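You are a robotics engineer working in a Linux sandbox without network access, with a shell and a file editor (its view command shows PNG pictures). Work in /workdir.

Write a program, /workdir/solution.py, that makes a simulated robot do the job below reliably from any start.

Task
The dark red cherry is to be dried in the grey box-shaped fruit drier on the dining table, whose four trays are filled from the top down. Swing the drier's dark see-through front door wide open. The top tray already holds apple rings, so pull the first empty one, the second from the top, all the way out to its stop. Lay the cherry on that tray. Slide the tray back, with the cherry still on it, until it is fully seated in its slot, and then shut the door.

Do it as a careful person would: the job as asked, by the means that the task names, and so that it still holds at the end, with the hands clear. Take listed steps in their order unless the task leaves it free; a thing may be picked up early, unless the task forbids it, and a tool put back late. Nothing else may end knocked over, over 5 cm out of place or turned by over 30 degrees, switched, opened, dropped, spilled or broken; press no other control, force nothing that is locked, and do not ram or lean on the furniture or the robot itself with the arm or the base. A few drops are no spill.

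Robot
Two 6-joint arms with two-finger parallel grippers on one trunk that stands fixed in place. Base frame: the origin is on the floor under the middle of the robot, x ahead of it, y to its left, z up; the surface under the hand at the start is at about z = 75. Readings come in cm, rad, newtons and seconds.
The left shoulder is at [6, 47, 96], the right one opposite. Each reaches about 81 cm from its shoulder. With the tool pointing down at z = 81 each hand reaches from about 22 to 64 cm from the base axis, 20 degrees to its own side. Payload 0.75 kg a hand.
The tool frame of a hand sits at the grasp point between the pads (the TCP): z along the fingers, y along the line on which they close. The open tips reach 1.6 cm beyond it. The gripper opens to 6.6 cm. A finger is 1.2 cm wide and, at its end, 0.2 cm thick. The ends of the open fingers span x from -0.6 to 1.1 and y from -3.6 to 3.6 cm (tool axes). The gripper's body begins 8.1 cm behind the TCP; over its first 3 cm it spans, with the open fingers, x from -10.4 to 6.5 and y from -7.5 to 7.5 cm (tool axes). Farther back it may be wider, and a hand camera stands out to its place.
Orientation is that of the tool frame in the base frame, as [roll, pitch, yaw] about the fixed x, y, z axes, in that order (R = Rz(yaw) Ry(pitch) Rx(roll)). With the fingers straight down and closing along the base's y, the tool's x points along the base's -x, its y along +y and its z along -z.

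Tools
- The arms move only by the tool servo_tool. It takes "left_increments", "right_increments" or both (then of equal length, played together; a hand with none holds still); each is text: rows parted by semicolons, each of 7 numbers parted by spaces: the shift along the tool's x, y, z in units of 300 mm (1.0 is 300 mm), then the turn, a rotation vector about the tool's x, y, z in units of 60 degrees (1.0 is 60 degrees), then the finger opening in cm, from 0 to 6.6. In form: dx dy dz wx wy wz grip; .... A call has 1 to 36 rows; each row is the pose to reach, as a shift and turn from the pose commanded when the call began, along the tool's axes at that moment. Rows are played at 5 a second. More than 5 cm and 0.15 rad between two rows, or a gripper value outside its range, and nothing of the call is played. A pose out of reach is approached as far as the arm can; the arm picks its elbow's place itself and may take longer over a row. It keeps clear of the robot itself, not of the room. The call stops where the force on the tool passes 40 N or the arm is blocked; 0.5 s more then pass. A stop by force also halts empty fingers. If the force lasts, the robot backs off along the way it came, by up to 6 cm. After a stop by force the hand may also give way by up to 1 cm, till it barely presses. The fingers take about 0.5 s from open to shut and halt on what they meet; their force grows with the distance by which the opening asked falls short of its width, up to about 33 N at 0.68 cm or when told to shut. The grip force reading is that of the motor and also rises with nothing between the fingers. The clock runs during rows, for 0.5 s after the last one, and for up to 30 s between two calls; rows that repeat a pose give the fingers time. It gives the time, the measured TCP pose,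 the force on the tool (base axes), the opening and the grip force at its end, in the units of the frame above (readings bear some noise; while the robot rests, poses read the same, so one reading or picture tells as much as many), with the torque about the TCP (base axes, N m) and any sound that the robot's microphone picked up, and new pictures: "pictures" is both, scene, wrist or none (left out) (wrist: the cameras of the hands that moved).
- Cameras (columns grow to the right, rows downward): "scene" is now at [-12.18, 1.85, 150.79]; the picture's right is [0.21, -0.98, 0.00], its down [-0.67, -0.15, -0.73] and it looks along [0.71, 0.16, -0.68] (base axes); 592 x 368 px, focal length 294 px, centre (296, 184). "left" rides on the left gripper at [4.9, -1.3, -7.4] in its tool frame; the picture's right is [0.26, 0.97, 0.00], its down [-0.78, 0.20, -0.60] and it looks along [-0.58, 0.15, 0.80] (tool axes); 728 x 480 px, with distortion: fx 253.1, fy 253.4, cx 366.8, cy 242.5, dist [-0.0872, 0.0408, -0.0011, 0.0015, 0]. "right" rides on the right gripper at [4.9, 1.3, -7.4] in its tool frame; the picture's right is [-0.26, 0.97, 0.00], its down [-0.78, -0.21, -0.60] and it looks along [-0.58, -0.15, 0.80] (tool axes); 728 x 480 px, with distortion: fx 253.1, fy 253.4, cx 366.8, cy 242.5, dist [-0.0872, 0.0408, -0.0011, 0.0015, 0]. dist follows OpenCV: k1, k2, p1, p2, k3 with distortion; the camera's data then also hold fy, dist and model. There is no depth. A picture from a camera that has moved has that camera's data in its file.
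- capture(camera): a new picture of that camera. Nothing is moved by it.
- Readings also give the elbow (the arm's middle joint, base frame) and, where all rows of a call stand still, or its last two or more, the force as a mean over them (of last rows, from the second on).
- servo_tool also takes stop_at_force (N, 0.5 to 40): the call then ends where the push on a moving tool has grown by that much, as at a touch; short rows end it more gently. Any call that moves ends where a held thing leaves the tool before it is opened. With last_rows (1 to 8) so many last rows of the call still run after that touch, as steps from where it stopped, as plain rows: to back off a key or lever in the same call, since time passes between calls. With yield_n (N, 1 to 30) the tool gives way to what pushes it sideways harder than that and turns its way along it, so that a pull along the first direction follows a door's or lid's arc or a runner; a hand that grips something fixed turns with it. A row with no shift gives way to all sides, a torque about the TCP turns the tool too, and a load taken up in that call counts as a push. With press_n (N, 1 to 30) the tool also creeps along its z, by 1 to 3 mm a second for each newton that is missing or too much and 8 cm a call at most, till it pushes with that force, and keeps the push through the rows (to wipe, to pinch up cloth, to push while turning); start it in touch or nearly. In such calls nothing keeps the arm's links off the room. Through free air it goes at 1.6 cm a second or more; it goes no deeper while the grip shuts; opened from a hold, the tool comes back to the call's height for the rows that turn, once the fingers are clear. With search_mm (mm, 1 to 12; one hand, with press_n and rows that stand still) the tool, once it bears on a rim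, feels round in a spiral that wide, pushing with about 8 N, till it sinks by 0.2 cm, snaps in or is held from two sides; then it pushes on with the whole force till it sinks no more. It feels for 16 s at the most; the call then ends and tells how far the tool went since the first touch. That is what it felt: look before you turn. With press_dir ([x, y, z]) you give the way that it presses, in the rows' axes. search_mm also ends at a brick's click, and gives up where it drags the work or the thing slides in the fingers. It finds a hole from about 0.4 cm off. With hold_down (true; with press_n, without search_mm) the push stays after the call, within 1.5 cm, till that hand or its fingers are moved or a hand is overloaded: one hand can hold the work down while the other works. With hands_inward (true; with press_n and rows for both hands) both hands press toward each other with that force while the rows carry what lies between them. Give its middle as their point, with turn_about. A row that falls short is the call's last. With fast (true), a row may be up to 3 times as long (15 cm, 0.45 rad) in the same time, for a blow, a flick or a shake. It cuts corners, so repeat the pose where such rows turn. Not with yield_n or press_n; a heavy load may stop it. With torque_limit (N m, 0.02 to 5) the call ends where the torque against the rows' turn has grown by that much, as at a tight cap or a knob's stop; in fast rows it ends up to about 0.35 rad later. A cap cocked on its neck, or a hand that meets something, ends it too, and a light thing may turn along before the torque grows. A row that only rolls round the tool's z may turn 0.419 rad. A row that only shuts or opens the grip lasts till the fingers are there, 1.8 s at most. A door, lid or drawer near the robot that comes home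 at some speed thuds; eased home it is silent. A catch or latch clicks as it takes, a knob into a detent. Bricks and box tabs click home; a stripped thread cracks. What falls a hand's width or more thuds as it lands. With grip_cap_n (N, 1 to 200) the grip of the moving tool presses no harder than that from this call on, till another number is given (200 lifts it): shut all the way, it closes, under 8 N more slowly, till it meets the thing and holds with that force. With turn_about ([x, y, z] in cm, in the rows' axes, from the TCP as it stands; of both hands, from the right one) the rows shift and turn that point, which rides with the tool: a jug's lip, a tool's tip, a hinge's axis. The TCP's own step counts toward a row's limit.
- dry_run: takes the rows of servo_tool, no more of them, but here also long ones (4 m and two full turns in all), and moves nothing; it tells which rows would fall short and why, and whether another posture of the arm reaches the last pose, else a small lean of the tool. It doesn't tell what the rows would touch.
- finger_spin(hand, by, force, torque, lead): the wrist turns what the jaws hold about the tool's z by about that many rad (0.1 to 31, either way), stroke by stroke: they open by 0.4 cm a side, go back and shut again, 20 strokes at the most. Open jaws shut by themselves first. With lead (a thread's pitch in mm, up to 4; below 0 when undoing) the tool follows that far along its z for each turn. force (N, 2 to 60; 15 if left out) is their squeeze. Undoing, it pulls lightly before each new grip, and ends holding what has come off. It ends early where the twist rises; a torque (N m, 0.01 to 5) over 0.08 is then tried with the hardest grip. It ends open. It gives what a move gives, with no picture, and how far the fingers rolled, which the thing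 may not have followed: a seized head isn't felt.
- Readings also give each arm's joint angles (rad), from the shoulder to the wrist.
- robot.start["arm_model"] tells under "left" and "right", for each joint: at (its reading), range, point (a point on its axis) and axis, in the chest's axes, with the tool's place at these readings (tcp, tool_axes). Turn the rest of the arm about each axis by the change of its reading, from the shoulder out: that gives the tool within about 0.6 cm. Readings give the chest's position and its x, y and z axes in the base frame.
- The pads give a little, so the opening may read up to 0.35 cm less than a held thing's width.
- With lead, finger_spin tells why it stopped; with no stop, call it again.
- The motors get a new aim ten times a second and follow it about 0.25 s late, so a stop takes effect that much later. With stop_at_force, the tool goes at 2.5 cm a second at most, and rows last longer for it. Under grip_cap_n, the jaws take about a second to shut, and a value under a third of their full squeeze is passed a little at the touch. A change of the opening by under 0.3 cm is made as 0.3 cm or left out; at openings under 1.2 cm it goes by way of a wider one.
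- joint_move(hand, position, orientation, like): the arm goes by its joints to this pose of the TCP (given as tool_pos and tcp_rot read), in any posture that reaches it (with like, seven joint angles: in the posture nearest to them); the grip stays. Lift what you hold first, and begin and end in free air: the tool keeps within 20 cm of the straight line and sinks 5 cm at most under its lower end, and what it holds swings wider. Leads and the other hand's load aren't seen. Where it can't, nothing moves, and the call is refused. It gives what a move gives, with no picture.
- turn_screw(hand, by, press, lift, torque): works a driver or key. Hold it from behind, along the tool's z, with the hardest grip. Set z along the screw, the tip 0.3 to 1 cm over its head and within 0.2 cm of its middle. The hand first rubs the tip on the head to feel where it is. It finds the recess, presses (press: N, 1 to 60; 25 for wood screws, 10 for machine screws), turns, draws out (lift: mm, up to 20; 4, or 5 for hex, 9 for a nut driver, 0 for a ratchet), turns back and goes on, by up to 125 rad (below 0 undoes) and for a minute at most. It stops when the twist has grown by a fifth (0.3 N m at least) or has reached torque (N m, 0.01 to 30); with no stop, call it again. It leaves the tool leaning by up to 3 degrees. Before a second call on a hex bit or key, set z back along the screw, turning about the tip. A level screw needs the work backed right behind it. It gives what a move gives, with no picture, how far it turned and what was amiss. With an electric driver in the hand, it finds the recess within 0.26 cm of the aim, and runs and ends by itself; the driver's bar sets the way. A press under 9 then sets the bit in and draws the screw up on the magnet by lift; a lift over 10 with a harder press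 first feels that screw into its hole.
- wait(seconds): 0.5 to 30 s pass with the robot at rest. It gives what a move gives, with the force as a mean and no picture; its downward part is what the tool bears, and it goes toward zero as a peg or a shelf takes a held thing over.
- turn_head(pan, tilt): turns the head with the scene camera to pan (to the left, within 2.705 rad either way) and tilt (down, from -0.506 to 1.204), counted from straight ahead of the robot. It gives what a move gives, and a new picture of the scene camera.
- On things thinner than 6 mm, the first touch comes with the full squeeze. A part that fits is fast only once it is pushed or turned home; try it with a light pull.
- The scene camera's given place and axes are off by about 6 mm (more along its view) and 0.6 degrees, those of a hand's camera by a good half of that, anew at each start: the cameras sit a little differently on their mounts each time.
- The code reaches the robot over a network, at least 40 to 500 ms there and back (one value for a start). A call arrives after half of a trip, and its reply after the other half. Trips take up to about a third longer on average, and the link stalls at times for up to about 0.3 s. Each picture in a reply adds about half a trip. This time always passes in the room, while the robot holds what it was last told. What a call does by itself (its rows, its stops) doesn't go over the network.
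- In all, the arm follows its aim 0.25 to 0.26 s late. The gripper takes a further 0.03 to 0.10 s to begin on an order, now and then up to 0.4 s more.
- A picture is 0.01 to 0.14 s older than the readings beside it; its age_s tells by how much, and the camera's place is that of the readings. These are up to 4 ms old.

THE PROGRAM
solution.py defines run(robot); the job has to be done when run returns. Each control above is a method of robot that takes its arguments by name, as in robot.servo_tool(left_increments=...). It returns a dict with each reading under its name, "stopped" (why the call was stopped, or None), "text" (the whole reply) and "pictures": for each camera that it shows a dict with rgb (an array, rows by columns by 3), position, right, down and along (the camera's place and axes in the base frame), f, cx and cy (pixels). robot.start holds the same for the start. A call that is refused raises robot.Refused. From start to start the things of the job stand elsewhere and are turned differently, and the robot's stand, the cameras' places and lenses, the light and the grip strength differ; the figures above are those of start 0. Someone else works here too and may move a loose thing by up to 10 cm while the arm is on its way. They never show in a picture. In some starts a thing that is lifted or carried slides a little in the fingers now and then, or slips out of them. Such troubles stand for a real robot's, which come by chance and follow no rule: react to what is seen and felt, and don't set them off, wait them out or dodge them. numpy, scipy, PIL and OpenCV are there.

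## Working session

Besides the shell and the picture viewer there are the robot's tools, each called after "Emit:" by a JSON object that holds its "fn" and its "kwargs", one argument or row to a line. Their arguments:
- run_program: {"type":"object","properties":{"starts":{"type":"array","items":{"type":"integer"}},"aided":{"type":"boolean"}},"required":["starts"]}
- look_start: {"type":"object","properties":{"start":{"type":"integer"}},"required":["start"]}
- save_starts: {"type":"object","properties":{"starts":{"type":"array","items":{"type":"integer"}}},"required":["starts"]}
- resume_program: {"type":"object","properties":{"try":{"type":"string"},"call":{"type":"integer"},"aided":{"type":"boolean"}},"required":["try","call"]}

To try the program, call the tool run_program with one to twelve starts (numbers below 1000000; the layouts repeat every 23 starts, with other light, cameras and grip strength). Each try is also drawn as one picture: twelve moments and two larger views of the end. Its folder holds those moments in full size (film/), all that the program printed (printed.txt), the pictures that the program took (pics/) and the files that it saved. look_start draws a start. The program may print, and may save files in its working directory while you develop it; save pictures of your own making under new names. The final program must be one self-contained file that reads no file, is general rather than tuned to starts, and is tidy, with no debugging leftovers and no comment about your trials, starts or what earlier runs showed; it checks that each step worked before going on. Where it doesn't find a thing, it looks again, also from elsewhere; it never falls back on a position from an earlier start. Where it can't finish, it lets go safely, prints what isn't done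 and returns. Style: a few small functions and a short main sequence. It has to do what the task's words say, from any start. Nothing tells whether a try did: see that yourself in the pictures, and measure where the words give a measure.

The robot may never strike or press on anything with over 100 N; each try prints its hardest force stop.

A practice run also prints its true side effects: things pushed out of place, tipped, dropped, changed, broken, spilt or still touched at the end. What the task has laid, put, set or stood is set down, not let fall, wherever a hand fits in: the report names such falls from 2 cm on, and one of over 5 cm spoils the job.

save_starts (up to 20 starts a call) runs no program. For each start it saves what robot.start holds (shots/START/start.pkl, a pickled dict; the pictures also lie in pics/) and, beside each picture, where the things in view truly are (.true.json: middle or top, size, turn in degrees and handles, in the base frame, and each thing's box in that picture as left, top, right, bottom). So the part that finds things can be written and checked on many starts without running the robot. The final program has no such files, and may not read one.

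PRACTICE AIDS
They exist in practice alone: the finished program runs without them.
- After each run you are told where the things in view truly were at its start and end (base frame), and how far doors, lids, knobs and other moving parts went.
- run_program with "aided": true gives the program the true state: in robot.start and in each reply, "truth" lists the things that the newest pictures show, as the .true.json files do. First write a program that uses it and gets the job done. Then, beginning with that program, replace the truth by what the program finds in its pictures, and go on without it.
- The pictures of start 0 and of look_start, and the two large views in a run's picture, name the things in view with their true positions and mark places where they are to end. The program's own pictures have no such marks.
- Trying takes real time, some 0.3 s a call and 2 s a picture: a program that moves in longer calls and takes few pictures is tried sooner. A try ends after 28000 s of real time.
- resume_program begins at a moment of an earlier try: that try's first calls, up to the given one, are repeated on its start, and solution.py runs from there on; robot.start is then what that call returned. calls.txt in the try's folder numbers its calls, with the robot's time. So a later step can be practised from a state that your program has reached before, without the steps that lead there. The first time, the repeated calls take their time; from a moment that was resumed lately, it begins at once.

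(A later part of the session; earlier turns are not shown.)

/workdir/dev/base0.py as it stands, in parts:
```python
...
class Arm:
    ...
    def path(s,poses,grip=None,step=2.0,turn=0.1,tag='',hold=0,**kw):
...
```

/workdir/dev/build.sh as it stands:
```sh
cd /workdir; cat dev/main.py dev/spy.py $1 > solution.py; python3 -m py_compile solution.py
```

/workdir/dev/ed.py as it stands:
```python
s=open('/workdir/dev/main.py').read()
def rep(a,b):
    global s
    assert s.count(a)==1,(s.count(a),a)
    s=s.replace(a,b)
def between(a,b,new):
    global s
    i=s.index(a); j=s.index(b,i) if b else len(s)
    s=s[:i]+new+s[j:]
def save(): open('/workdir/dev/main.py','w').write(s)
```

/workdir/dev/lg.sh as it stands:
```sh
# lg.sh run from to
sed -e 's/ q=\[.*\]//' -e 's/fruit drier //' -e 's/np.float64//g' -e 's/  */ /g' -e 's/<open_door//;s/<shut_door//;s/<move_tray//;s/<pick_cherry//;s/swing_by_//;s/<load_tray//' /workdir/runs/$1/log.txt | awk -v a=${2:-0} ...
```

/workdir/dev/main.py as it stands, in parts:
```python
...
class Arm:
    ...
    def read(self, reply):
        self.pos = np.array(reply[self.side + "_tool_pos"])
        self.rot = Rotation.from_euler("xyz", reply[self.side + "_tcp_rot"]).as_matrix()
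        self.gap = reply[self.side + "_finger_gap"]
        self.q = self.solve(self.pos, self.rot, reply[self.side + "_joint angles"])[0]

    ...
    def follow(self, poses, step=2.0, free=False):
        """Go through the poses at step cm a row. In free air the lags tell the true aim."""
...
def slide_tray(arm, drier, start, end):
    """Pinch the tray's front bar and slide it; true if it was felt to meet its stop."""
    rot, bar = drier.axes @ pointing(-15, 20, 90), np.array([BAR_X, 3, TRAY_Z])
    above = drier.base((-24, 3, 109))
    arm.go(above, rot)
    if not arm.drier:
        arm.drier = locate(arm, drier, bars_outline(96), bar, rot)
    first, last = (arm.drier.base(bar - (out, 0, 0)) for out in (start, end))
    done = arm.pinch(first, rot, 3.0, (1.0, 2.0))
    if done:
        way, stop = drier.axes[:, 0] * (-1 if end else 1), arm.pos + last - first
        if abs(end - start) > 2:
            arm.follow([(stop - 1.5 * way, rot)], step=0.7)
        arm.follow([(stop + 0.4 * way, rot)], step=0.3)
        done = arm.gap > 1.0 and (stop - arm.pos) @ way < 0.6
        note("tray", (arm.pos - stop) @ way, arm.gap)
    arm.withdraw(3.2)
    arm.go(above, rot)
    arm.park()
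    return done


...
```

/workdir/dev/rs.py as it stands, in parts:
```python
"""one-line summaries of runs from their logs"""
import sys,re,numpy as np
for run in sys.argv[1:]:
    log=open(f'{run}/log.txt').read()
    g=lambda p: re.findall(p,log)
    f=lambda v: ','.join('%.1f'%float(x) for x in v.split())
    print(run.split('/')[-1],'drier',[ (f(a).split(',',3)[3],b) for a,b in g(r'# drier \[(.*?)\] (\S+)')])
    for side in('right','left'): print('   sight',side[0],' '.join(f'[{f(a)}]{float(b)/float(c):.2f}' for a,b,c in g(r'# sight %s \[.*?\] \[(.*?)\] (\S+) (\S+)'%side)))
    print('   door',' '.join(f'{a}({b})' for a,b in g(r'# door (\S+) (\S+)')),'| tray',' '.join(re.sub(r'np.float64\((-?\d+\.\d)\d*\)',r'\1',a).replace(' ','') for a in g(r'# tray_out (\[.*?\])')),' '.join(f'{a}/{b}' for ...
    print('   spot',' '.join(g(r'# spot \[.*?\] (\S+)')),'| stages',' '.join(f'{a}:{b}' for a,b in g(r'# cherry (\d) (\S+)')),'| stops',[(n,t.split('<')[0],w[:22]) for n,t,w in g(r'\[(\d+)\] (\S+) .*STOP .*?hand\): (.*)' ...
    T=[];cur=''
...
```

```bash
cd /workdir; python3 dev/rs.py runs/016*
```

```text
016_start11 drier [('57.7,2.8,0.0', '0.78')]
   sight r [0.2,0.6,0.3]0.97 [0.2,0.7,0.5]0.93
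   sight l [-0.3,-2.2,-0.4]0.99 [-0.2,-2.3,-0.3]0.98
   door -1.5(0.59) 54.5(0.37) 106.0(0.5) 106.0(0.51) 38.0(0.47) -1.5(0.59) | tray [1.0,1.0] [1.0,18.5] [1.0,18.5] [1.0,1.1] 0.02/1.47 -0.02/1.47
   spot 0.36 0.49 0.56 0.51 0.39 | stages 0:1.08 1:0.3 2:0.08 | stops [('84', 'slide_tray', 'the force on the tool ')] 
   cherry start [30.2, -7.3, 76.0] held [[49.9, 1.6, 92.5]] laid [50.7, 2.0, 92.3] end [68.7, 2.0, 92.3] gaps [2.0, 2.9]
016_start14 drier [('54.5,7.8,0.0', '0.83')]
   sight r [-2.2,1.3,-0.0]0.96 [-2.1,1.3,0.2]0.96
   sight l [-3.0,-2.4,-0.3]1.00 [-3.0,-2.3,-0.3]0.99
   door -1.5(0.6) 52.5(0.34) 107.0(0.52) 107.5(0.53) 33.5(0.48) -0.5(0.6) | tray [1.2,0.9] [1.1,18.8] [1.1,18.8] [1.1,0.9] 0.04/1.54 0.03/1.54
   spot 0.32 0.45 0.48 0.47 0.34 | stages 0:1.27 1:0.2 2:0.03 | stops [] 
   cherry start [28.7, -3.0, 76.0] held [[43.9, 5.3, 92.4]] laid [44.4, 5.8, 92.3] end [62.4, 5.7, 92.3] gaps [2.1]
016_start15 drier [('58.5,4.0,0.0', '0.78')]
   sight r [0.6,-1.2,0.6]0.95 [0.5,-1.2,0.6]0.94
   sight l [-0.8,-3.2,-0.2]0.99 [-0.8,-3.3,-0.1]0.97
   door -2.0(0.58) 51.0(0.42) 109.0(0.54) 109.5(0.54) 37.0(0.47) -0.5(0.58) | tray [1.1,1.0] [1.1,18.7] [1.1,18.7] [1.1,1.0] 0.07/1.38 -0.06/1.39
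   spot 0.27 0.47 0.49 0.45 0.31 | stages 0:1.96 1:0.23 2:0.09 | stops [('84', 'slide_tray', 'the force on the tool ')] 
   cherry start [35.3, 1.8, 76.0] held [[49.6, -0.1, 92.4]] laid [50.2, 0.4, 92.3] end [68.2, 0.4, 92.3] gaps [2.0]
016_start17 drier [('57.8,3.8,0.0', '0.79')]
   sight r [1.4,-0.8,-0.2]0.95 [1.4,-0.8,-0.1]0.93
   sight l [-0.9,-3.7,-0.9]0.98 [-0.8,-2.4,-0.7]1.00 [-0.8,-2.4,-0.7]1.00
   door -1.0(0.59) 53.0(0.43) 108.0(0.5) 108.0(0.51) 39.5(0.5) -1.0(0.59) | tray [1.3,1.3] [1.3,18.7] [1.3,18.7] [1.2,1.3] -0.08/1.32 -0.1/1.3
   spot 0.22 0.43 0.45 0.46 0.27 | stages 0:1.71 1:0.32 2:0.13 | stops [] 
   cherry start [34.8, -7.9, 76.0] held [[50.4, 0.3, 92.4]] laid [50.9, 0.6, 92.3] end [68.9, 0.7, 92.3] gaps [1.9]
016_start19 drier [('57.7,2.6,-0.0', '0.79')]
   sight r [1.0,-0.2,-0.5]0.94 [1.1,-0.3,-0.4]0.95
   sight l [-0.6,-2.4,-1.1]0.92 [-0.6,-0.9,-1.0]0.99 [-0.7,-0.8,-1.0]0.99
   door -2.0(0.58) 53.0(0.43) 105.0(0.51) 105.5(0.5) 37.5(0.48) -1.0(0.59) | tray [1.1,1.1] [1.4,18.6] [1.4,18.6] [1.4,1.1] [1.3,1.1] 0.03/1.6 -1.04/1.52 0.12/1.52
   spot 0.23 0.47 0.01 0.26 0.51 0.51 0.5 0.28 | stages 0:0.43 0:0.46 1:0.38 2:0.18 | stops [('94', 'slide_tray', 'the force on the tool ')] 
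   cherry start [37.8, -2.8, 76.0] held [[50.5, 1.3, 92.4]] laid [51.0, 1.8, 92.3] end [69.0, 1.7, 92.3] gaps [2.1]
016_start2 drier [('58.4,3.1,0.0', '0.8')]
   sight r [0.4,-0.8,-0.1]0.94 [1.5,-0.1,-0.7]0.94 [0.5,-0.8,-0.1]0.95
   sight l [-0.6,-0.3,0.0]1.00 [-0.7,-3.0,0.0]0.89 [-0.8,-0.4,0.0]0.98
   door -1.5(0.59) 54.0(0.39) 107.5(0.52) 107.5(0.52) 36.5(0.49) -0.5(0.59) | tray [1.0,1.1] [1.0,18.8] [1.0,18.8] [1.0,1.0] 0.1/1.68 -0.11/1.63
   spot 0.21 0.47 0.47 0.49 0.42 0.4 0.37 | stages 0:0.36 1:7.73 0:0.29 1:0.21 2:0.05 | stops [('93', 'slide_tray', 'the force on the tool ')] 
   cherry start [41.6, 0.5, 76.0] held [[50.8, 0.9, 92.3]] laid [50.8, 0.9, 92.3] end [68.8, 0.9, 92.3] gaps [1.9, 3.0]
016_start21 drier [('51.5,-2.5,-0.0', '0.78')]
   sight r [1.5,1.4,-0.0]0.96 [1.5,1.4,-0.1]0.95
   sight l [1.8,-1.0,-0.3]0.99 [1.7,-1.1,-0.5]0.99
   door -0.5(0.57) 52.5(0.42) 103.0(0.42) 103.5(0.43) 38.5(0.44) -0.5(0.58) | tray [1.0,1.3] [1.1,18.5] [1.1,18.5] [1.0,1.3] -0.05/1.42 0.01/1.4
   spot 0.33 0.45 0.5 0.52 0.48 | stages 0:1.93 1:0.28 2:0.17 | stops [] 
   cherry start [40.0, -7.2, 76.0] held [[44.8, -3.5, 92.3]] laid [44.6, -3.5, 92.3] end [62.6, -3.5, 92.3] gaps [2.1]
016_start22 drier [('53.6,-2.4,0.0', '0.8')]
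   sight r [-0.7,0.8,0.1]0.96 [-0.7,0.7,0.1]0.95
   sight l [-1.5,-1.8,0.2]0.99 [-1.5,-2.0,0.2]0.97
   door -0.5(0.59) 55.0(0.45) 105.0(0.45) 105.0(0.46) 36.0(0.49) -0.5(0.59) | tray [1.2,0.8] [1.2,18.7] [1.2,18.7] [1.2,0.8] -0.02/1.55 -0.04/1.5
   spot 0.27 0.47 0.48 0.46 0.27 | stages 0:0.89 1:0.29 2:0.16 | stops [] 
   cherry start [25.1, -14.2, 76.0] held [[45.7, -3.1, 92.8]] laid [45.9, -2.9, 92.3] end [63.9, -3.0, 92.3] gaps [1.9]
016_start7 drier [('58.7,3.2,-0.0', '0.78')]
   sight r [-0.2,0.9,0.6]0.96 [-0.2,1.0,0.7]0.96
   sight l [-1.0,-0.6,-0.5]0.99 [-1.0,-0.7,-0.5]0.98
   door -1.5(0.58) 53.5(0.4) 105.5(0.51) 106.5(0.55) 36.0(0.51) -1.5(0.59) | tray [1.6,1.3] [1.6,18.6] [1.6,18.6] [1.6,1.4] 0.07/1.57 0.06/1.54
   spot 0.26 0.47 0.51 0.49 0.36 | stages 0:0.49 1:0.28 2:0.28 | stops [('84', 'slide_tray', 'the force on the tool ')] 
   cherry start [37.3, 3.0, 76.0] held [[49.0, 0.5, 92.6]] laid [49.5, 0.9, 92.3] end [67.5, 0.6, 92.3] gaps [2.0]
```

```bash
cd /workdir; sh dev/lg.sh 016_start19 | grep -E "close_in|pick_cherry|search" | sed -E 's/ F=.*gf=[0-9.]+//;s/\| # err[^|]*//' | cut -c1-200 | head -12;  sh dev/lg.sh 016_start19 92 99 | sed 's/the force on.*pose is now//' | cut -c1-200; ls runs/016_start19/pics | grep right.png | tr '\n' ' '
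```

```text
[30] search t=77.7 | # spot [37.43 -3.18 76. ] 0.23
[31] pick_cherry t=83.1 R n=23 p=[33.98 -5.99 97.08] 
[32] close_in t=87.0 R n=16 p=[35.87 -4.3 85.55] 
[33] look<watch_cherry<close_in t=None | # spot [37.03 -3.7 76. ] 0.47 | # measure [37.1 -3.57 75.94] [0.34 0.48 0.82] | # cherry 0 0.43 [ 0.19 -0.05 8.85]
[34] close_in t=89.4 R n=8 p=[36.72 -3.63 79.85] | T cherry [32.0, -9.3, 76.0] 
[35] look<watch_cherry<close_in t=None | # spot [ 38.5 -15.37 75.94] 0.01
[36] pick_cherry t=92.7 R n=13 p=[34.32 -5.32 94.47] 
[38] search t=99.2 | # spot [31.7 -9.7 76. ] 0.26
[39] pick_cherry t=104.0 R n=20 p=[ 28.21 -12.3 97.98] 
[40] close_in t=107.8 R n=16 p=[ 30.26 -10.58 85.59] 
[41] look<watch_cherry<close_in t=None | # spot [ 31.25 -10.2 76. ] 0.51 | # measure [ 31.44 -10.15 75.8 ] [0.2 0.37 0.67] | # cherry 0 0.46 [ 0.45 -0.36 8.98]
[42] close_in t=110.2 R n=8 p=[ 31.11 -10.65 79.45] 

[92] fingers<pinch<slide_tray t=218.6 L n=2 p=[41.39 4.67 91.95] F=[-4.8 9.6 8.8] gap=1.52 gf=32.6 | T upper tray (16.94, [[43.0, 3.1, 92.0]])
[93] slide_tray t=224.6 L n=27 p=[57.99 4.62 92.05] F=[-13.7 13.1 5.4] gap=1.52 gf=33.1 | T upper tray (0.33, [[59.6, 3.1, 92.0]]) | T cherry [68.7, 1.7, 92.3] | # err [ 0.1 -0.1 0.1]
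[94] slide_tray t=226.2 L n=9 p=[58.35 4.6 92.03] F=[-5.7 2. -0.1] gap=1.52 gf=33.1 STOP stopped in row 5 (left hand): the force on the tool passed its limit at 40 N (the readings are from after the s
[95] withdraw<slide_tray t=227.2 L n=2 p=[58.34 4.6 92.04] F=[-5.3 2.5 0.1] gap=1.52 gf=33.1 | # err [-0.01 0. 0.01]
[96] fingers<withdraw<slide_tray t=228.8 L n=2 p=[58.35 4.63 91.96] F=[-4.5 3.5 0.5] gap=3.24 gf=0.1
[97] withdraw<slide_tray t=231.0 L n=8 p=[56.02 5.24 92.57] F=[ 15.4 -15.4 -6.7] gap=3.24 gf=0.1 | # err [-0.06 0.03 -0.26]
[98] withdraw<slide_tray t=232.5 L n=4 p=[50.9 6.6 94.82] F=[ 10.4 -11.2 -6.8] gap=3.24 gf=0.1 | # err [-0.19 0.11 0.07]
[99] slide_tray t=236.1 L n=15 p=[ 34. 5.54 109.11] F=[ 1.7 1.9 -8.6] gap=3.24 gf=0.1 | # err [ 0.34 -0.02 0.11]
000_right.png 009_right.png 011_right.png 045_right.png 048_right.png 056_right.png 058_right.png 060_right.png 
```

```bash
cd /workdir; python3 - <<'E'
import sys; sys.path.insert(0,'dev')
from ed import *
rep("arm.follow([(stop + 0.4 * way, rot)], step=0.3)","arm.follow([(stop + (0.7 if end else 0.4) * way, rot)], step=0.3)")
save()
s=open('dev/rs.py').read()
open('dev/rs1.py','w').write('''import sys,re,numpy as np
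for run in sys.argv[1:]:
    log=open(f'{run}/log.txt').read(); g=lambda p: re.findall(p,log)
    n=lambda s: len(g('# sight '+s))
    T=[[float(x) for x in m.split(',')] for m in g(r'T cherry \\[(.*)\\]')]
    fl=lambda p: [float(x) for x in g(p)] or [9]
    print(run.split('/')[-1],'share',g(r'# drier \\[.*?\\] (\\S+)'),'sights',n('right'),n('left'),'doors',len(g('# door ')),'min',min(fl(r'# door \\S+ (\\S+)')),'slides',len(g('# tray ')),'spots',len(g('# spot')),'min',min(fl(r'# spot \\[.*?\\] (\\S+)')),
      'stops',[(k,t.split('<')[0][:6],w[:12]) for k,t,w in g(r'\\[(\\d+)\\] (\\S+) .*STOP .*?hand\\): (.*)')],'thud' if 'thud' in log else '','end',T[-1:] )
''')
E
sh dev/build.sh
```

```text
(no output)
```

Emit:
{"fn": "run_program", "kwargs": {
  "starts": [100,101,102,103,104,105,106,107,108,109],
  "aided": true
}}

```text
start 100: the program ran to its end; ended at 301 s after 104 calls; force stops 1, the hardest at 40 N; side effects: none; picture: runs/017_start100/film.png
truly, at the start (base frame, cm): fruit drier door middle [53.3, -2.2, 91.2], turned to 0.2 degrees (shut 0.0, open 110.0); cherry middle [30.8, -10.8, 76.0], turned 71.0 degrees; raclette cheese slice middle [42.0, -28.0, 77.7], turned -48.0 degrees; raclette cheese slice middle [42.0, -28.0, 77.1], turned -62.0 degrees; raclette cheese slice middle [42.0, -28.0, 76.5], turned -76.0 degrees; raclette cheese slice middle [42.0, -28.0, 75.9], turned -90.0 degrees; cheese plate middle [42.0, -28.0, 75.9], turned -90.0 degrees; fruit drier heat dial middle [52.0, -11.0, 78.2], turned to 0.0 degrees (shut 0.0, open 200.0); bread roll middle [39.0, -45.5, 77.3]
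truly, at the end (base frame, cm): fruit drier door middle [53.1, -1.9, 91.2], turned to 0.0 degrees (shut 0.0, open 110.0); fruit drier upper tray middle [66.0, -1.9, 91.2], slid to 0.0 (shut 0.0, open 18.0); fruit drier upper tray top [67.8, -1.9, 91.3], turned 89.0 degrees; bread roll middle [39.0, -45.5, 77.3]; raclette cheese slice middle [42.0, -28.0, 77.7], turned -48.0 degrees; raclette cheese slice middle [42.0, -28.0, 77.1], turned -62.0 degrees; raclette cheese slice middle [42.0, -28.0, 76.5], turned -76.0 degrees; raclette cheese slice middle [42.0, -28.0, 75.9], turned -90.0 degrees; cheese plate middle [42.0, -28.0, 75.9], turned -90.0 degrees; fork middle [42.0, 30.5, 75.1], turned -90.0 degrees; bread roll middle [50.0, -45.5, 77.3]; fork middle [41.0, -54.5, 75.1], turned -90.0 degrees; wine glass middle [61.0, 27.0, 83.2], turned -90.0 degrees
truly, parts that move: fruit drier door turns from 0 (shut) to 110 (open) degrees: 0.2 at the start, 0 to 108.1 on the way, 0 at the end; fruit drier heat dial turns from 0 (shut) to 200 (open) degrees: 0 at the start, 0 to 0 on the way, 0 at the end; pepper mill head turns from 0 (shut) to 360 (open) degrees: -0 at the start, -0 to -0 on the way, -0 at the end; fruit drier upper tray slides from 0 (shut) to 180 (open) mm: 0.4 at the start, -0 to 180 on the way, 0 at the end; fruit drier top tray slides from 0 (shut) to 180 (open) mm: 0.5 at the start, 0.4 to 0.5 on the way, 0.4 at the end; fruit drier lower tray slides from 0 (shut) to 180 (open) mm: 0.2 at the start, 0.2 to 0.2 on the way, 0.2 at the end; fruit drier bottom tray slides from 0 (shut) to 180 (open) mm: 0 at the start, 0 to 0 on the way, 0 at the end
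Done: the cherry is on the second tray, and tray and door are shut.

start 101: the program ran to its end; ended at 338 s after 123 calls; force stops 1, the hardest at 40 N; side effects: none; picture: runs/017_start101/film.png
truly, at the start (base frame, cm): fruit drier door middle [53.3, -2.2, 91.2], turned to 0.2 degrees (shut 0.0, open 110.0); cherry middle [25.3, -15.7, 76.0], turned -98.0 degrees; raclette cheese slice middle [42.0, -28.0, 77.7], turned -48.0 degrees; raclette cheese slice middle [42.0, -28.0, 77.1], turned -62.0 degrees; raclette cheese slice middle [42.0, -28.0, 76.5], turned -76.0 degrees; raclette cheese slice middle [42.0, -28.0, 75.9], turned -90.0 degrees; cheese plate middle [42.0, -28.0, 75.9], turned -90.0 degrees; fruit drier heat dial middle [52.0, -11.0, 78.2], turned to 0.0 degrees (shut 0.0, open 200.0); bread roll middle [39.0, -45.5, 77.3]; pepper mill head middle [68.0, -32.0, 88.3], turned to -0.0 degrees (shut 0.0, open 360.0); bread roll middle [50.0, -45.5, 77.3]; fork middle [42.0, 30.5, 75.1], turned -90.0 degrees; pepper mill middle [68.0, -32.0, 80.6], turned -90.0 degrees
truly, at the end (base frame, cm): fruit drier door middle [53.2, -1.9, 91.2], turned to 0.0 degrees (shut 0.0, open 110.0); fruit drier upper tray middle [66.0, -1.9, 91.2], slid to 0.0 (shut 0.0, open 18.0); fruit drier upper tray top [67.8, -1.9, 91.3], turned 89.0 degrees; bread roll middle [39.0, -45.5, 77.3]; raclette cheese slice middle [42.0, -28.0, 77.7], turned -48.0 degrees; raclette cheese slice middle [42.0, -28.0, 77.1], turned -62.0 degrees; raclette cheese slice middle [42.0, -28.0, 76.5], turned -76.0 degrees; raclette cheese slice middle [42.0, -28.0, 75.9], turned -90.0 degrees; cheese plate middle [42.0, -28.0, 75.9], turned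 -90.0 degrees; fork middle [42.0, 30.5, 75.1], turned -90.0 degrees; bread roll middle [50.0, -45.5, 77.3]; fork middle [41.0, -54.5, 75.1], turned -90.0 degrees; wine glass middle [61.0, 27.0, 83.2], turned -90.0 degrees
truly, parts that move: fruit drier door turns from 0 (shut) to 110 (open) degrees: 0.2 at the start, -0 to 107.4 on the way, 0 at the end; fruit drier heat dial turns from 0 (shut) to 200 (open) degrees: 0 at the start, 0 to 0 on the way, 0 at the end; pepper mill head turns from 0 (shut) to 360 (open) degrees: -0 at the start, -0 to -0 on the way, -0 at the end; fruit drier upper tray slides from 0 (shut) to 180 (open) mm: 0.4 at the start, -0 to 180 on the way, 0 at the end; fruit drier top tray slides from 0 (shut) to 180 (open) mm: 0.5 at the start, 0.5 to 0.6 on the way, 0.6 at the end; fruit drier lower tray slides from 0 (shut) to 180 (open) mm: 0.2 at the start, 0.2 to 0.2 on the way, 0.2 at the end; fruit drier bottom tray slides from 0 (shut) to 180 (open) mm: 0 at the start, 0 to 0 on the way, 0 at the end
Done: the cherry is on the second tray, and tray and door are shut.

start 102: the program ran to its end; ended at 291 s after 105 calls; force stops 1, the hardest at 40 N; side effects: none; picture: runs/017_start102/film.png
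truly, at the start (base frame, cm): fruit drier door middle [58.3, 2.8, 91.2], turned to 0.2 degrees (shut 0.0, open 110.0); cherry middle [41.5, 2.3, 76.0], turned -3.0 degrees; raclette cheese slice middle [47.0, -23.0, 77.7], turned -48.0 degrees; raclette cheese slice middle [47.0, -23.0, 77.1], turned -62.0 degrees; raclette cheese slice middle [47.0, -23.0, 76.5], turned -76.0 degrees; raclette cheese slice middle [47.0, -23.0, 75.9], turned -90.0 degrees; cheese plate middle [47.0, -23.0, 75.9], turned -90.0 degrees; fruit drier heat dial middle [57.0, -6.0, 78.2], turned to 0.0 degrees (shut 0.0, open 200.0)
truly, at the end (base frame, cm): fruit drier door middle [58.2, 3.0, 91.2], turned to 0.0 degrees (shut 0.0, open 110.0); fruit drier upper tray middle [71.0, 3.0, 91.2], slid to 0.0 (shut 0.0, open 18.0); fruit drier upper tray top [72.8, 3.0, 91.3], turned 89.0 degrees; bread roll middle [44.0, -40.5, 77.3]; fork middle [47.0, 35.5, 75.1], turned -90.0 degrees; fork middle [46.0, -49.5, 75.1], turned -90.0 degrees; raclette cheese slice middle [47.0, -23.0, 77.7], turned -48.0 degrees; raclette cheese slice middle [47.0, -23.0, 77.1], turned -62.0 degrees; bread roll middle [55.0, -40.5, 77.3]; raclette cheese slice middle [47.0, -23.0, 76.5], turned -76.0 degrees; raclette cheese slice middle [47.0, -23.0, 75.9], turned -90.0 degrees; cheese plate middle [47.0, -23.0, 75.9], turned -90.0 degrees
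truly, parts that move: fruit drier door turns from 0 (shut) to 110 (open) degrees: 0.2 at the start, -0 to 104.9 on the way, 0 at the end; fruit drier heat dial turns from 0 (shut) to 200 (open) degrees: 0 at the start, 0 to 0 on the way, 0 at the end; pepper mill head turns from 0 (shut) to 360 (open) degrees: -0 at the start, -0 to -0 on the way, -0 at the end; fruit drier upper tray slides from 0 (shut) to 180 (open) mm: 0.4 at the start, -0 to 180 on the way, 0 at the end; fruit drier top tray slides from 0 (shut) to 180 (open) mm: 0.5 at the start, -0 to 0.5 on the way, 0 at the end; fruit drier lower tray slides from 0 (shut) to 180 (open) mm: 0.2 at the start, 0.2 to 0.2 on the way, 0.2 at the end; fruit drier bottom tray slides from 0 (shut) to 180 (open) mm: 0 at the start, 0 to 0 on the way, 0 at the end
Done: the cherry is on the second tray, and tray and door are shut.

start 103: the program ran to its end; ended at 290 s after 105 calls; force stops 1, the hardest at 40 N; side effects: none; picture: runs/017_start103/film.png
truly, at the start (base frame, cm): fruit drier door middle [58.3, 2.8, 91.2], turned to 0.2 degrees (shut 0.0, open 110.0); cherry middle [30.2, -7.3, 76.0], turned 120.0 degrees; raclette cheese slice middle [47.0, -23.0, 77.7], turned -48.0 degrees; raclette cheese slice middle [47.0, -23.0, 77.1], turned -62.0 degrees; raclette cheese slice middle [47.0, -23.0, 76.5], turned -76.0 degrees; raclette cheese slice middle [47.0, -23.0, 75.9], turned -90.0 degrees; cheese plate middle [47.0, -23.0, 75.9], turned -90.0 degrees; fruit drier heat dial middle [57.0, -6.0, 78.2], turned to 0.0 degrees (shut 0.0, open 200.0)
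truly, at the end (base frame, cm): fruit drier door middle [58.2, 2.8, 91.2], turned to 0.0 degrees (shut 0.0, open 110.0); fruit drier upper tray middle [71.0, 3.0, 91.2], slid to 0.0 (shut 0.0, open 18.0); fruit drier upper tray top [72.8, 3.0, 91.3], turned 90.0 degrees; bread roll middle [44.0, -40.5, 77.3]; fork middle [47.0, 35.5, 75.1], turned -90.0 degrees; raclette cheese slice middle [47.0, -23.0, 77.7], turned -48.0 degrees; fork middle [46.0, -49.5, 75.1], turned -90.0 degrees; raclette cheese slice middle [47.0, -23.0, 77.1], turned -62.0 degrees; raclette cheese slice middle [47.0, -23.0, 76.5], turned -76.0 degrees; bread roll middle [55.0, -40.5, 77.3]; raclette cheese slice middle [47.0, -23.0, 75.9], turned -90.0 degrees; cheese plate middle [47.0, -23.0, 75.9], turned -90.0 degrees
truly, parts that move: fruit drier door turns from 0 (shut) to 110 (open) degrees: 0.2 at the start, 0 to 108.3 on the way, 0 at the end; fruit drier heat dial turns from 0 (shut) to 200 (open) degrees: 0 at the start, 0 to 0 on the way, 0 at the end; pepper mill head turns from 0 (shut) to 360 (open) degrees: -0 at the start, -0 to -0 on the way, -0 at the end; fruit drier upper tray slides from 0 (shut) to 180 (open) mm: 0.4 at the start, -0 to 180 on the way, 0 at the end; fruit drier top tray slides from 0 (shut) to 180 (open) mm: 0.5 at the start, -0 to 0.5 on the way, 0 at the end; fruit drier lower tray slides from 0 (shut) to 180 (open) mm: 0.2 at the start, 0.2 to 0.2 on the way, 0.2 at the end; fruit drier bottom tray slides from 0 (shut) to 180 (open) mm: 0 at the start, 0 to 0 on the way, 0 at the end
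Done: the cherry is on the second tray, and tray and door are shut.

start 104: the program ran to its end; ended at 290 s after 107 calls; force stops 0; side effects: none; picture: runs/017_start104/film.png
truly, at the start (base frame, cm): fruit drier door middle [58.3, 2.8, 91.2], turned to 0.2 degrees (shut 0.0, open 110.0); cherry middle [48.3, -5.9, 76.0], turned -100.0 degrees; raclette cheese slice middle [47.0, -23.0, 77.7], turned -48.0 degrees; raclette cheese slice middle [47.0, -23.0, 77.1], turned -62.0 degrees; raclette cheese slice middle [47.0, -23.0, 76.5], turned -76.0 degrees; raclette cheese slice middle [47.0, -23.0, 75.9], turned -90.0 degrees; cheese plate middle [47.0, -23.0, 75.9], turned -90.0 degrees; fruit drier heat dial middle [56.9, -6.0, 78.2], turned to 0.0 degrees (shut 0.0, open 200.0)
truly, at the end (base frame, cm): fruit drier door middle [58.2, 2.9, 91.2], turned to 0.0 degrees (shut 0.0, open 110.0); fruit drier upper tray middle [71.1, 3.0, 91.2], slid to 0.0 (shut 0.0, open 18.0); fruit drier upper tray top [72.9, 3.0, 91.3], turned 89.0 degrees; bread roll middle [44.0, -40.5, 77.3]; fork middle [47.0, 35.5, 75.1], turned -90.0 degrees; fork middle [46.0, -49.5, 75.1], turned -90.0 degrees; raclette cheese slice middle [47.0, -23.0, 77.7], turned -48.0 degrees; raclette cheese slice middle [47.0, -23.0, 77.1], turned -62.0 degrees; raclette cheese slice middle [47.0, -23.0, 76.5], turned -76.0 degrees; bread roll middle [55.0, -40.5, 77.3]; raclette cheese slice middle [47.0, -23.0, 75.9], turned -90.0 degrees; cheese plate middle [47.0, -23.0, 75.9], turned -90.0 degrees
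truly, parts that move: fruit drier door turns from 0 (shut) to 110 (open) degrees: 0.2 at the start, 0 to 110 on the way, 0 at the end; fruit drier heat dial turns from 0 (shut) to 200 (open) degrees: 0 at the start, 0 to 0 on the way, 0 at the end; pepper mill head turns from 0 (shut) to 360 (open) degrees: -0 at the start, -0 to -0 on the way, -0 at the end; fruit drier upper tray slides from 0 (shut) to 180 (open) mm: 0.4 at the start, -0 to 180 on the way, 0 at the end; fruit drier top tray slides from 0 (shut) to 180 (open) mm: 0.5 at the start, 0.4 to 0.5 on the way, 0.4 at the end; fruit drier lower tray slides from 0 (shut) to 180 (open) mm: 0.2 at the start, 0.2 to 0.2 on the way, 0.2 at the end; fruit drier bottom tray slides from 0 (shut) to 180 (open) mm: 0 at the start, 0 to 0 on the way, 0 at the end
Done: the cherry is on the second tray, and tray and door are shut.

start 105: the program ran to its end; ended at 273 s after 107 calls; force stops 1, the hardest at 40 N; side effects: none; picture: runs/017_start105/film.png
truly, at the start (base frame, cm): fruit drier door middle [53.3, 7.8, 91.2], turned to 0.2 degrees (shut 0.0, open 110.0); cherry middle [27.5, -10.0, 76.0], turned 124.0 degrees; raclette cheese slice middle [42.0, -18.0, 77.7], turned -48.0 degrees; raclette cheese slice middle [42.0, -18.0, 77.1], turned -62.0 degrees; raclette cheese slice middle [42.0, -18.0, 76.5], turned -76.0 degrees; raclette cheese slice middle [42.0, -18.0, 75.9], turned -90.0 degrees; cheese plate middle [42.0, -18.0, 75.9], turned -90.0 degrees; fruit drier heat dial middle [51.9, -1.0, 78.2], turned to 0.0 degrees (shut 0.0, open 200.0); bread roll middle [39.0, -35.5, 77.3]
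truly, at the end (base frame, cm): fruit drier door middle [53.3, 7.9, 91.2], turned to 0.0 degrees (shut 0.0, open 110.0); fruit drier upper tray middle [66.1, 8.0, 91.2], slid to 0.0 (shut 0.0, open 18.0); fruit drier upper tray top [67.9, 8.0, 91.3], turned 90.0 degrees; bread roll middle [39.0, -35.5, 77.3]; fork middle [42.0, 40.5, 75.1], turned -90.0 degrees; fork middle [41.0, -44.5, 75.1], turned -90.0 degrees; bread roll middle [50.0, -35.5, 77.3]; wine glass middle [61.0, 37.0, 83.2], turned -90.0 degrees; dinner plate middle [41.0, -60.0, 75.9], turned -90.0 degrees; raclette cheese slice middle [42.0, -18.0, 77.7], turned -48.0 degrees; raclette cheese slice middle [42.0, -18.0, 77.1], turned -62.0 degrees; raclette cheese slice middle [42.0, -18.0, 76.5], turned -76.0 degrees; raclette cheese slice middle [42.0, -18.0, 75.9], turned -90.0 degrees; cheese plate middle [42.0, -18.0, 75.9], turned -90.0 degrees
truly, parts that move: fruit drier door turns from 0 (shut) to 110 (open) degrees: 0.2 at the start, -0 to 109.9 on the way, 0 at the end; fruit drier heat dial turns from 0 (shut) to 200 (open) degrees: 0 at the start, 0 to 0 on the way, 0 at the end; pepper mill head turns from 0 (shut) to 360 (open) degrees: -0 at the start, -0 to -0 on the way, -0 at the end; fruit drier upper tray slides from 0 (shut) to 180 (open) mm: 0.4 at the start, -0 to 180 on the way, 0 at the end; fruit drier top tray slides from 0 (shut) to 180 (open) mm: 0.5 at the start, 0.3 to 0.5 on the way, 0.3 at the end; fruit drier lower tray slides from 0 (shut) to 180 (open) mm: 0.2 at the start, 0.2 to 0.2 on the way, 0.2 at the end; fruit drier bottom tray slides from 0 (shut) to 180 (open) mm: 0 at the start, 0 to 0 on the way, 0 at the end
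Done: the cherry is on the second tray, and tray and door are shut.

start 106: the program ran to its end; ended at 273 s after 106 calls; force stops 0; side effects: none; picture: runs/017_start106/film.png
truly, at the start (base frame, cm): fruit drier door middle [53.3, 7.8, 91.2], turned to 0.2 degrees (shut 0.0, open 110.0); cherry middle [28.7, -3.0, 76.0], turned 167.0 degrees; raclette cheese slice middle [42.0, -18.0, 77.7], turned -48.0 degrees; raclette cheese slice middle [42.0, -18.0, 77.1], turned -62.0 degrees; raclette cheese slice middle [42.0, -18.0, 76.5], turned -76.0 degrees; raclette cheese slice middle [42.0, -18.0, 75.9], turned -90.0 degrees; cheese plate middle [42.0, -18.0, 75.9], turned -90.0 degrees; fruit drier heat dial middle [51.9, -1.0, 78.2], turned to 0.0 degrees (shut 0.0, open 200.0); fork middle [42.0, 40.5, 75.1], turned -90.0 degrees; wine glass middle [61.0, 37.0, 83.2], turned -90.0 degrees
truly, at the end (base frame, cm): fruit drier door middle [53.2, 8.0, 91.2], turned to 0.0 degrees (shut 0.0, open 110.0); fruit drier upper tray middle [66.1, 8.1, 91.2], slid to 0.0 (shut 0.0, open 18.0); fruit drier upper tray top [67.9, 8.0, 91.3], turned 89.0 degrees; bread roll middle [39.0, -35.5, 77.3]; fork middle [42.0, 40.5, 75.1], turned -90.0 degrees; fork middle [41.0, -44.5, 75.1], turned -90.0 degrees; bread roll middle [50.0, -35.5, 77.3]; wine glass middle [61.0, 37.0, 83.2], turned -90.0 degrees; raclette cheese slice middle [42.0, -18.0, 77.7], turned -48.0 degrees; raclette cheese slice middle [42.0, -18.0, 77.1], turned -62.0 degrees; dinner plate middle [41.0, -60.0, 75.9], turned -90.0 degrees; raclette cheese slice middle [42.0, -18.0, 76.5], turned -76.0 degrees; raclette cheese slice middle [42.0, -18.0, 75.9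], turned -90.0 degrees; cheese plate middle [42.0, -18.0, 75.9], turned -90.0 degrees
truly, parts that move: fruit drier door turns from 0 (shut) to 110 (open) degrees: 0.2 at the start, -0 to 107.3 on the way, 0 at the end; fruit drier heat dial turns from 0 (shut) to 200 (open) degrees: 0 at the start, 0 to 0 on the way, 0 at the end; pepper mill head turns from 0 (shut) to 360 (open) degrees: -0 at the start, -0 to -0 on the way, -0 at the end; fruit drier upper tray slides from 0 (shut) to 180 (open) mm: 0.4 at the start, -0 to 180 on the way, 0 at the end; fruit drier top tray slides from 0 (shut) to 180 (open) mm: 0.5 at the start, 0.5 to 0.5 on the way, 0.5 at the end; fruit drier lower tray slides from 0 (shut) to 180 (open) mm: 0.2 at the start, 0.2 to 0.2 on the way, 0.2 at the end; fruit drier bottom tray slides from 0 (shut) to 180 (open) mm: 0 at the start, 0 to 0 on the way, 0 at the end
Done: the cherry is on the second tray, and tray and door are shut.

start 107: the program ran to its end; ended at 304 s after 105 calls; force stops 1, the hardest at 40 N; side effects: none; picture: runs/017_start107/film.png
truly, at the start (base frame, cm): fruit drier door middle [58.3, 2.8, 91.2], turned to 0.2 degrees (shut 0.0, open 110.0); cherry middle [35.3, 1.8, 76.0], turned -99.0 degrees; raclette cheese slice middle [47.0, -23.0, 77.7], turned -48.0 degrees; raclette cheese slice middle [47.0, -23.0, 77.1], turned -62.0 degrees; raclette cheese slice middle [47.0, -23.0, 76.5], turned -76.0 degrees; raclette cheese slice middle [47.0, -23.0, 75.9], turned -90.0 degrees; cheese plate middle [47.0, -23.0, 75.9], turned -90.0 degrees; fruit drier heat dial middle [56.9, -6.0, 78.2], turned to 0.0 degrees (shut 0.0, open 200.0)
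truly, at the end (base frame, cm): fruit drier door middle [58.2, 2.9, 91.2], turned to 0.0 degrees (shut 0.0, open 110.0); fruit drier upper tray middle [71.0, 3.0, 91.2], slid to 0.0 (shut 0.0, open 18.0); fruit drier upper tray top [72.8, 3.0, 91.3], turned 89.0 degrees; bread roll middle [44.0, -40.5, 77.3]; fork middle [47.0, 35.5, 75.1], turned -90.0 degrees; raclette cheese slice middle [47.0, -23.0, 77.7], turned -48.0 degrees; fork middle [46.0, -49.5, 75.1], turned -90.0 degrees; raclette cheese slice middle [47.0, -23.0, 77.1], turned -62.0 degrees; raclette cheese slice middle [47.0, -23.0, 76.5], turned -76.0 degrees; bread roll middle [55.0, -40.5, 77.3]; raclette cheese slice middle [47.0, -23.0, 75.9], turned -90.0 degrees; cheese plate middle [47.0, -23.0, 75.9], turned -90.0 degrees
truly, parts that move: fruit drier door turns from 0 (shut) to 110 (open) degrees: 0.2 at the start, -0 to 107.8 on the way, 0 at the end; fruit drier heat dial turns from 0 (shut) to 200 (open) degrees: 0 at the start, 0 to 0 on the way, 0 at the end; pepper mill head turns from 0 (shut) to 360 (open) degrees: -0 at the start, -0 to -0 on the way, -0 at the end; fruit drier upper tray slides from 0 (shut) to 180 (open) mm: 0.4 at the start, -0 to 180 on the way, 0 at the end; fruit drier top tray slides from 0 (shut) to 180 (open) mm: 0.5 at the start, -0 to 0.5 on the way, 0 at the end; fruit drier lower tray slides from 0 (shut) to 180 (open) mm: 0.2 at the start, 0.2 to 0.2 on the way, 0.2 at the end; fruit drier bottom tray slides from 0 (shut) to 180 (open) mm: 0 at the start, 0 to 0 on the way, 0 at the end
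Done: the cherry is on the second tray, and tray and door are shut.

start 108: the program ran to its end; ended at 295 s after 108 calls; force stops 0; side effects: none; picture: runs/017_start108/film.png
truly, at the start (base frame, cm): fruit drier door middle [53.3, -2.2, 91.2], turned to 0.2 degrees (shut 0.0, open 110.0); cherry middle [42.9, -3.2, 76.0], turned -38.0 degrees; raclette cheese slice middle [42.0, -28.0, 77.7], turned -48.0 degrees; raclette cheese slice middle [42.0, -28.0, 77.1], turned -62.0 degrees; raclette cheese slice middle [42.0, -28.0, 76.5], turned -76.0 degrees; raclette cheese slice middle [42.0, -28.0, 75.9], turned -90.0 degrees; cheese plate middle [42.0, -28.0, 75.9], turned -90.0 degrees; fruit drier heat dial middle [52.0, -11.0, 78.2], turned to 0.0 degrees (shut 0.0, open 200.0); bread roll middle [39.0, -45.5, 77.3]; pepper mill head middle [68.0, -32.0, 88.3], turned to -0.0 degrees (shut 0.0, open 360.0); bread roll middle [50.0, -45.5, 77.3]; fork middle [42.0, 30.5, 75.1], turned -90.0 degrees; pepper mill middle [68.0, -32.0, 80.6], turned -90.0 degrees
truly, at the end (base frame, cm): fruit drier door middle [53.2, -2.1, 91.2], turned to 0.0 degrees (shut 0.0, open 110.0); fruit drier upper tray middle [66.1, -2.0, 91.2], slid to 0.0 (shut 0.0, open 18.0); fruit drier upper tray top [67.9, -2.0, 91.3], turned 90.0 degrees; bread roll middle [39.0, -45.5, 77.3]; raclette cheese slice middle [42.0, -28.0, 77.7], turned -48.0 degrees; raclette cheese slice middle [42.0, -28.0, 77.1], turned -62.0 degrees; raclette cheese slice middle [42.0, -28.0, 76.5], turned -76.0 degrees; raclette cheese slice middle [42.0, -28.0, 75.9], turned -90.0 degrees; cheese plate middle [42.0, -28.0, 75.9], turned -90.0 degrees; bread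 roll middle [50.0, -45.5, 77.3]; fork middle [42.0, 30.5, 75.1], turned -90.0 degrees; fork middle [41.0, -54.5, 75.1], turned -90.0 degrees; wine glass middle [61.0, 27.0, 83.2], turned -90.0 degrees
truly, parts that move: fruit drier door turns from 0 (shut) to 110 (open) degrees: 0.2 at the start, -0 to 106.6 on the way, 0 at the end; fruit drier heat dial turns from 0 (shut) to 200 (open) degrees: 0 at the start, 0 to 0 on the way, 0 at the end; pepper mill head turns from 0 (shut) to 360 (open) degrees: -0 at the start, -0 to -0 on the way, -0 at the end; fruit drier upper tray slides from 0 (shut) to 180 (open) mm: 0.4 at the start, 0 to 180 on the way, 0 at the end; fruit drier top tray slides from 0 (shut) to 180 (open) mm: 0.5 at the start, -0 to 0.5 on the way, 0 at the end; fruit drier lower tray slides from 0 (shut) to 180 (open) mm: 0.2 at the start, 0.2 to 0.2 on the way, 0.2 at the end; fruit drier bottom tray slides from 0 (shut) to 180 (open) mm: 0 at the start, 0 to 0 on the way, 0 at the end
Done: the cherry is on the second tray, and tray and door are shut.

start 109: the program ran to its end; ended at 281 s after 105 calls; force stops 0; side effects: none; picture: runs/017_start109/film.png
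truly, at the start (base frame, cm): fruit drier door middle [58.3, 2.8, 91.2], turned to 0.2 degrees (shut 0.0, open 110.0); cherry middle [34.8, -7.9, 76.0], turned -116.0 degrees; raclette cheese slice middle [47.0, -23.0, 77.7], turned -48.0 degrees; raclette cheese slice middle [47.0, -23.0, 77.1], turned -62.0 degrees; raclette cheese slice middle [47.0, -23.0, 76.5], turned -76.0 degrees; raclette cheese slice middle [47.0, -23.0, 75.9], turned -90.0 degrees; cheese plate middle [47.0, -23.0, 75.9], turned -90.0 degrees; fruit drier heat dial middle [57.0, -6.0, 78.2], turned to 0.0 degrees (shut 0.0, open 200.0); fork middle [47.0, 35.5, 75.1], turned -90.0 degrees; bread roll middle [44.0, -40.5, 77.3]; wine glass middle [66.0, 32.0, 83.2], turned -90.0 degrees
truly, at the end (base frame, cm): fruit drier door middle [58.2, 3.0, 91.2], turned to 0.0 degrees (shut 0.0, open 110.0); fruit drier upper tray middle [71.0, 3.1, 91.2], slid to 0.0 (shut 0.0, open 18.0); fruit drier upper tray top [72.8, 3.0, 91.3], turned 89.0 degrees; bread roll middle [44.0, -40.5, 77.3]; fork middle [47.0, 35.5, 75.1], turned -90.0 degrees; raclette cheese slice middle [47.0, -23.0, 77.7], turned -48.0 degrees; fork middle [46.0, -49.5, 75.1], turned -90.0 degrees; raclette cheese slice middle [47.0, -23.0, 77.1], turned -62.0 degrees; raclette cheese slice middle [47.0, -23.0, 76.5], turned -76.0 degrees; bread roll middle [55.0, -40.5, 77.3]; raclette cheese slice middle [47.0, -23.0, 75.9], turned -90.0 degrees; cheese plate middle [47.0, -23.0, 75.9], turned -90.0 degrees
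truly, parts that move: fruit drier door turns from 0 (shut) to 110 (open) degrees: 0.2 at the start, 0 to 108.7 on the way, 0 at the end; fruit drier heat dial turns from 0 (shut) to 200 (open) degrees: 0 at the start, 0 to 0 on the way, 0 at the end; pepper mill head turns from 0 (shut) to 360 (open) degrees: -0 at the start, -0 to -0 on the way, -0 at the end; fruit drier upper tray slides from 0 (shut) to 180 (open) mm: 0.4 at the start, -0 to 180 on the way, 0 at the end; fruit drier top tray slides from 0 (shut) to 180 (open) mm: 0.5 at the start, 0.5 to 0.5 on the way, 0.5 at the end; fruit drier lower tray slides from 0 (shut) to 180 (open) mm: 0.2 at the start, 0.2 to 0.2 on the way, 0.2 at the end; fruit drier bottom tray slides from 0 (shut) to 180 (open) mm: 0 at the start, 0 to 0 on the way, 0 at the end
Done: the cherry is on the second tray, and tray and door are shut.
```

```bash
cd /workdir; python3 dev/rs1.py runs/017*
```

```text
017_start100 share ['0.79'] sights 2 2 doors 6 min 0.4 slides 2 spots 5 min 0.3 stops [('83', 'slide_', 'the force on')]  end [[64.0, -4.5, 92.3]]
017_start101 share ['0.79'] sights 2 3 doors 6 min 0.39 slides 3 spots 5 min 0.37 stops [('87', 'slide_', 'the force on')]  end [[62.7, -4.1, 92.3]]
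017_start102 share ['0.79'] sights 2 2 doors 6 min 0.4 slides 2 spots 5 min 0.33 stops [('84', 'slide_', 'the force on')]  end [[68.8, 0.3, 92.3]]
017_start103 share ['0.79'] sights 2 2 doors 6 min 0.41 slides 2 spots 5 min 0.31 stops [('84', 'slide_', 'the force on')]  end [[68.3, 0.7, 92.3]]
017_start104 share ['0.79'] sights 2 3 doors 6 min 0.36 slides 2 spots 5 min 0.25 stops []  end [[68.7, 1.6, 92.3]]
017_start105 share ['0.83'] sights 2 3 doors 6 min 0.29 slides 2 spots 5 min 0.31 stops [('86', 'slide_', 'the force on')]  end [[64.1, 5.6, 92.3]]
017_start106 share ['0.83'] sights 2 2 doors 6 min 0.36 slides 2 spots 5 min 0.27 stops []  end [[59.8, 10.8, 92.3]]
017_start107 share ['0.77'] sights 2 2 doors 6 min 0.43 slides 2 spots 5 min 0.31 stops [('84', 'slide_', 'the force on')]  end [[68.2, 0.1, 92.3]]
017_start108 share ['0.69'] sights 2 2 doors 6 min 0.42 slides 2 spots 6 min 0.23 stops []  end [[64.4, -4.1, 92.3]]
017_start109 share ['0.77'] sights 2 2 doors 6 min 0.39 slides 2 spots 5 min 0.24 stops []  end [[69.2, 1.3, 92.3]]
```

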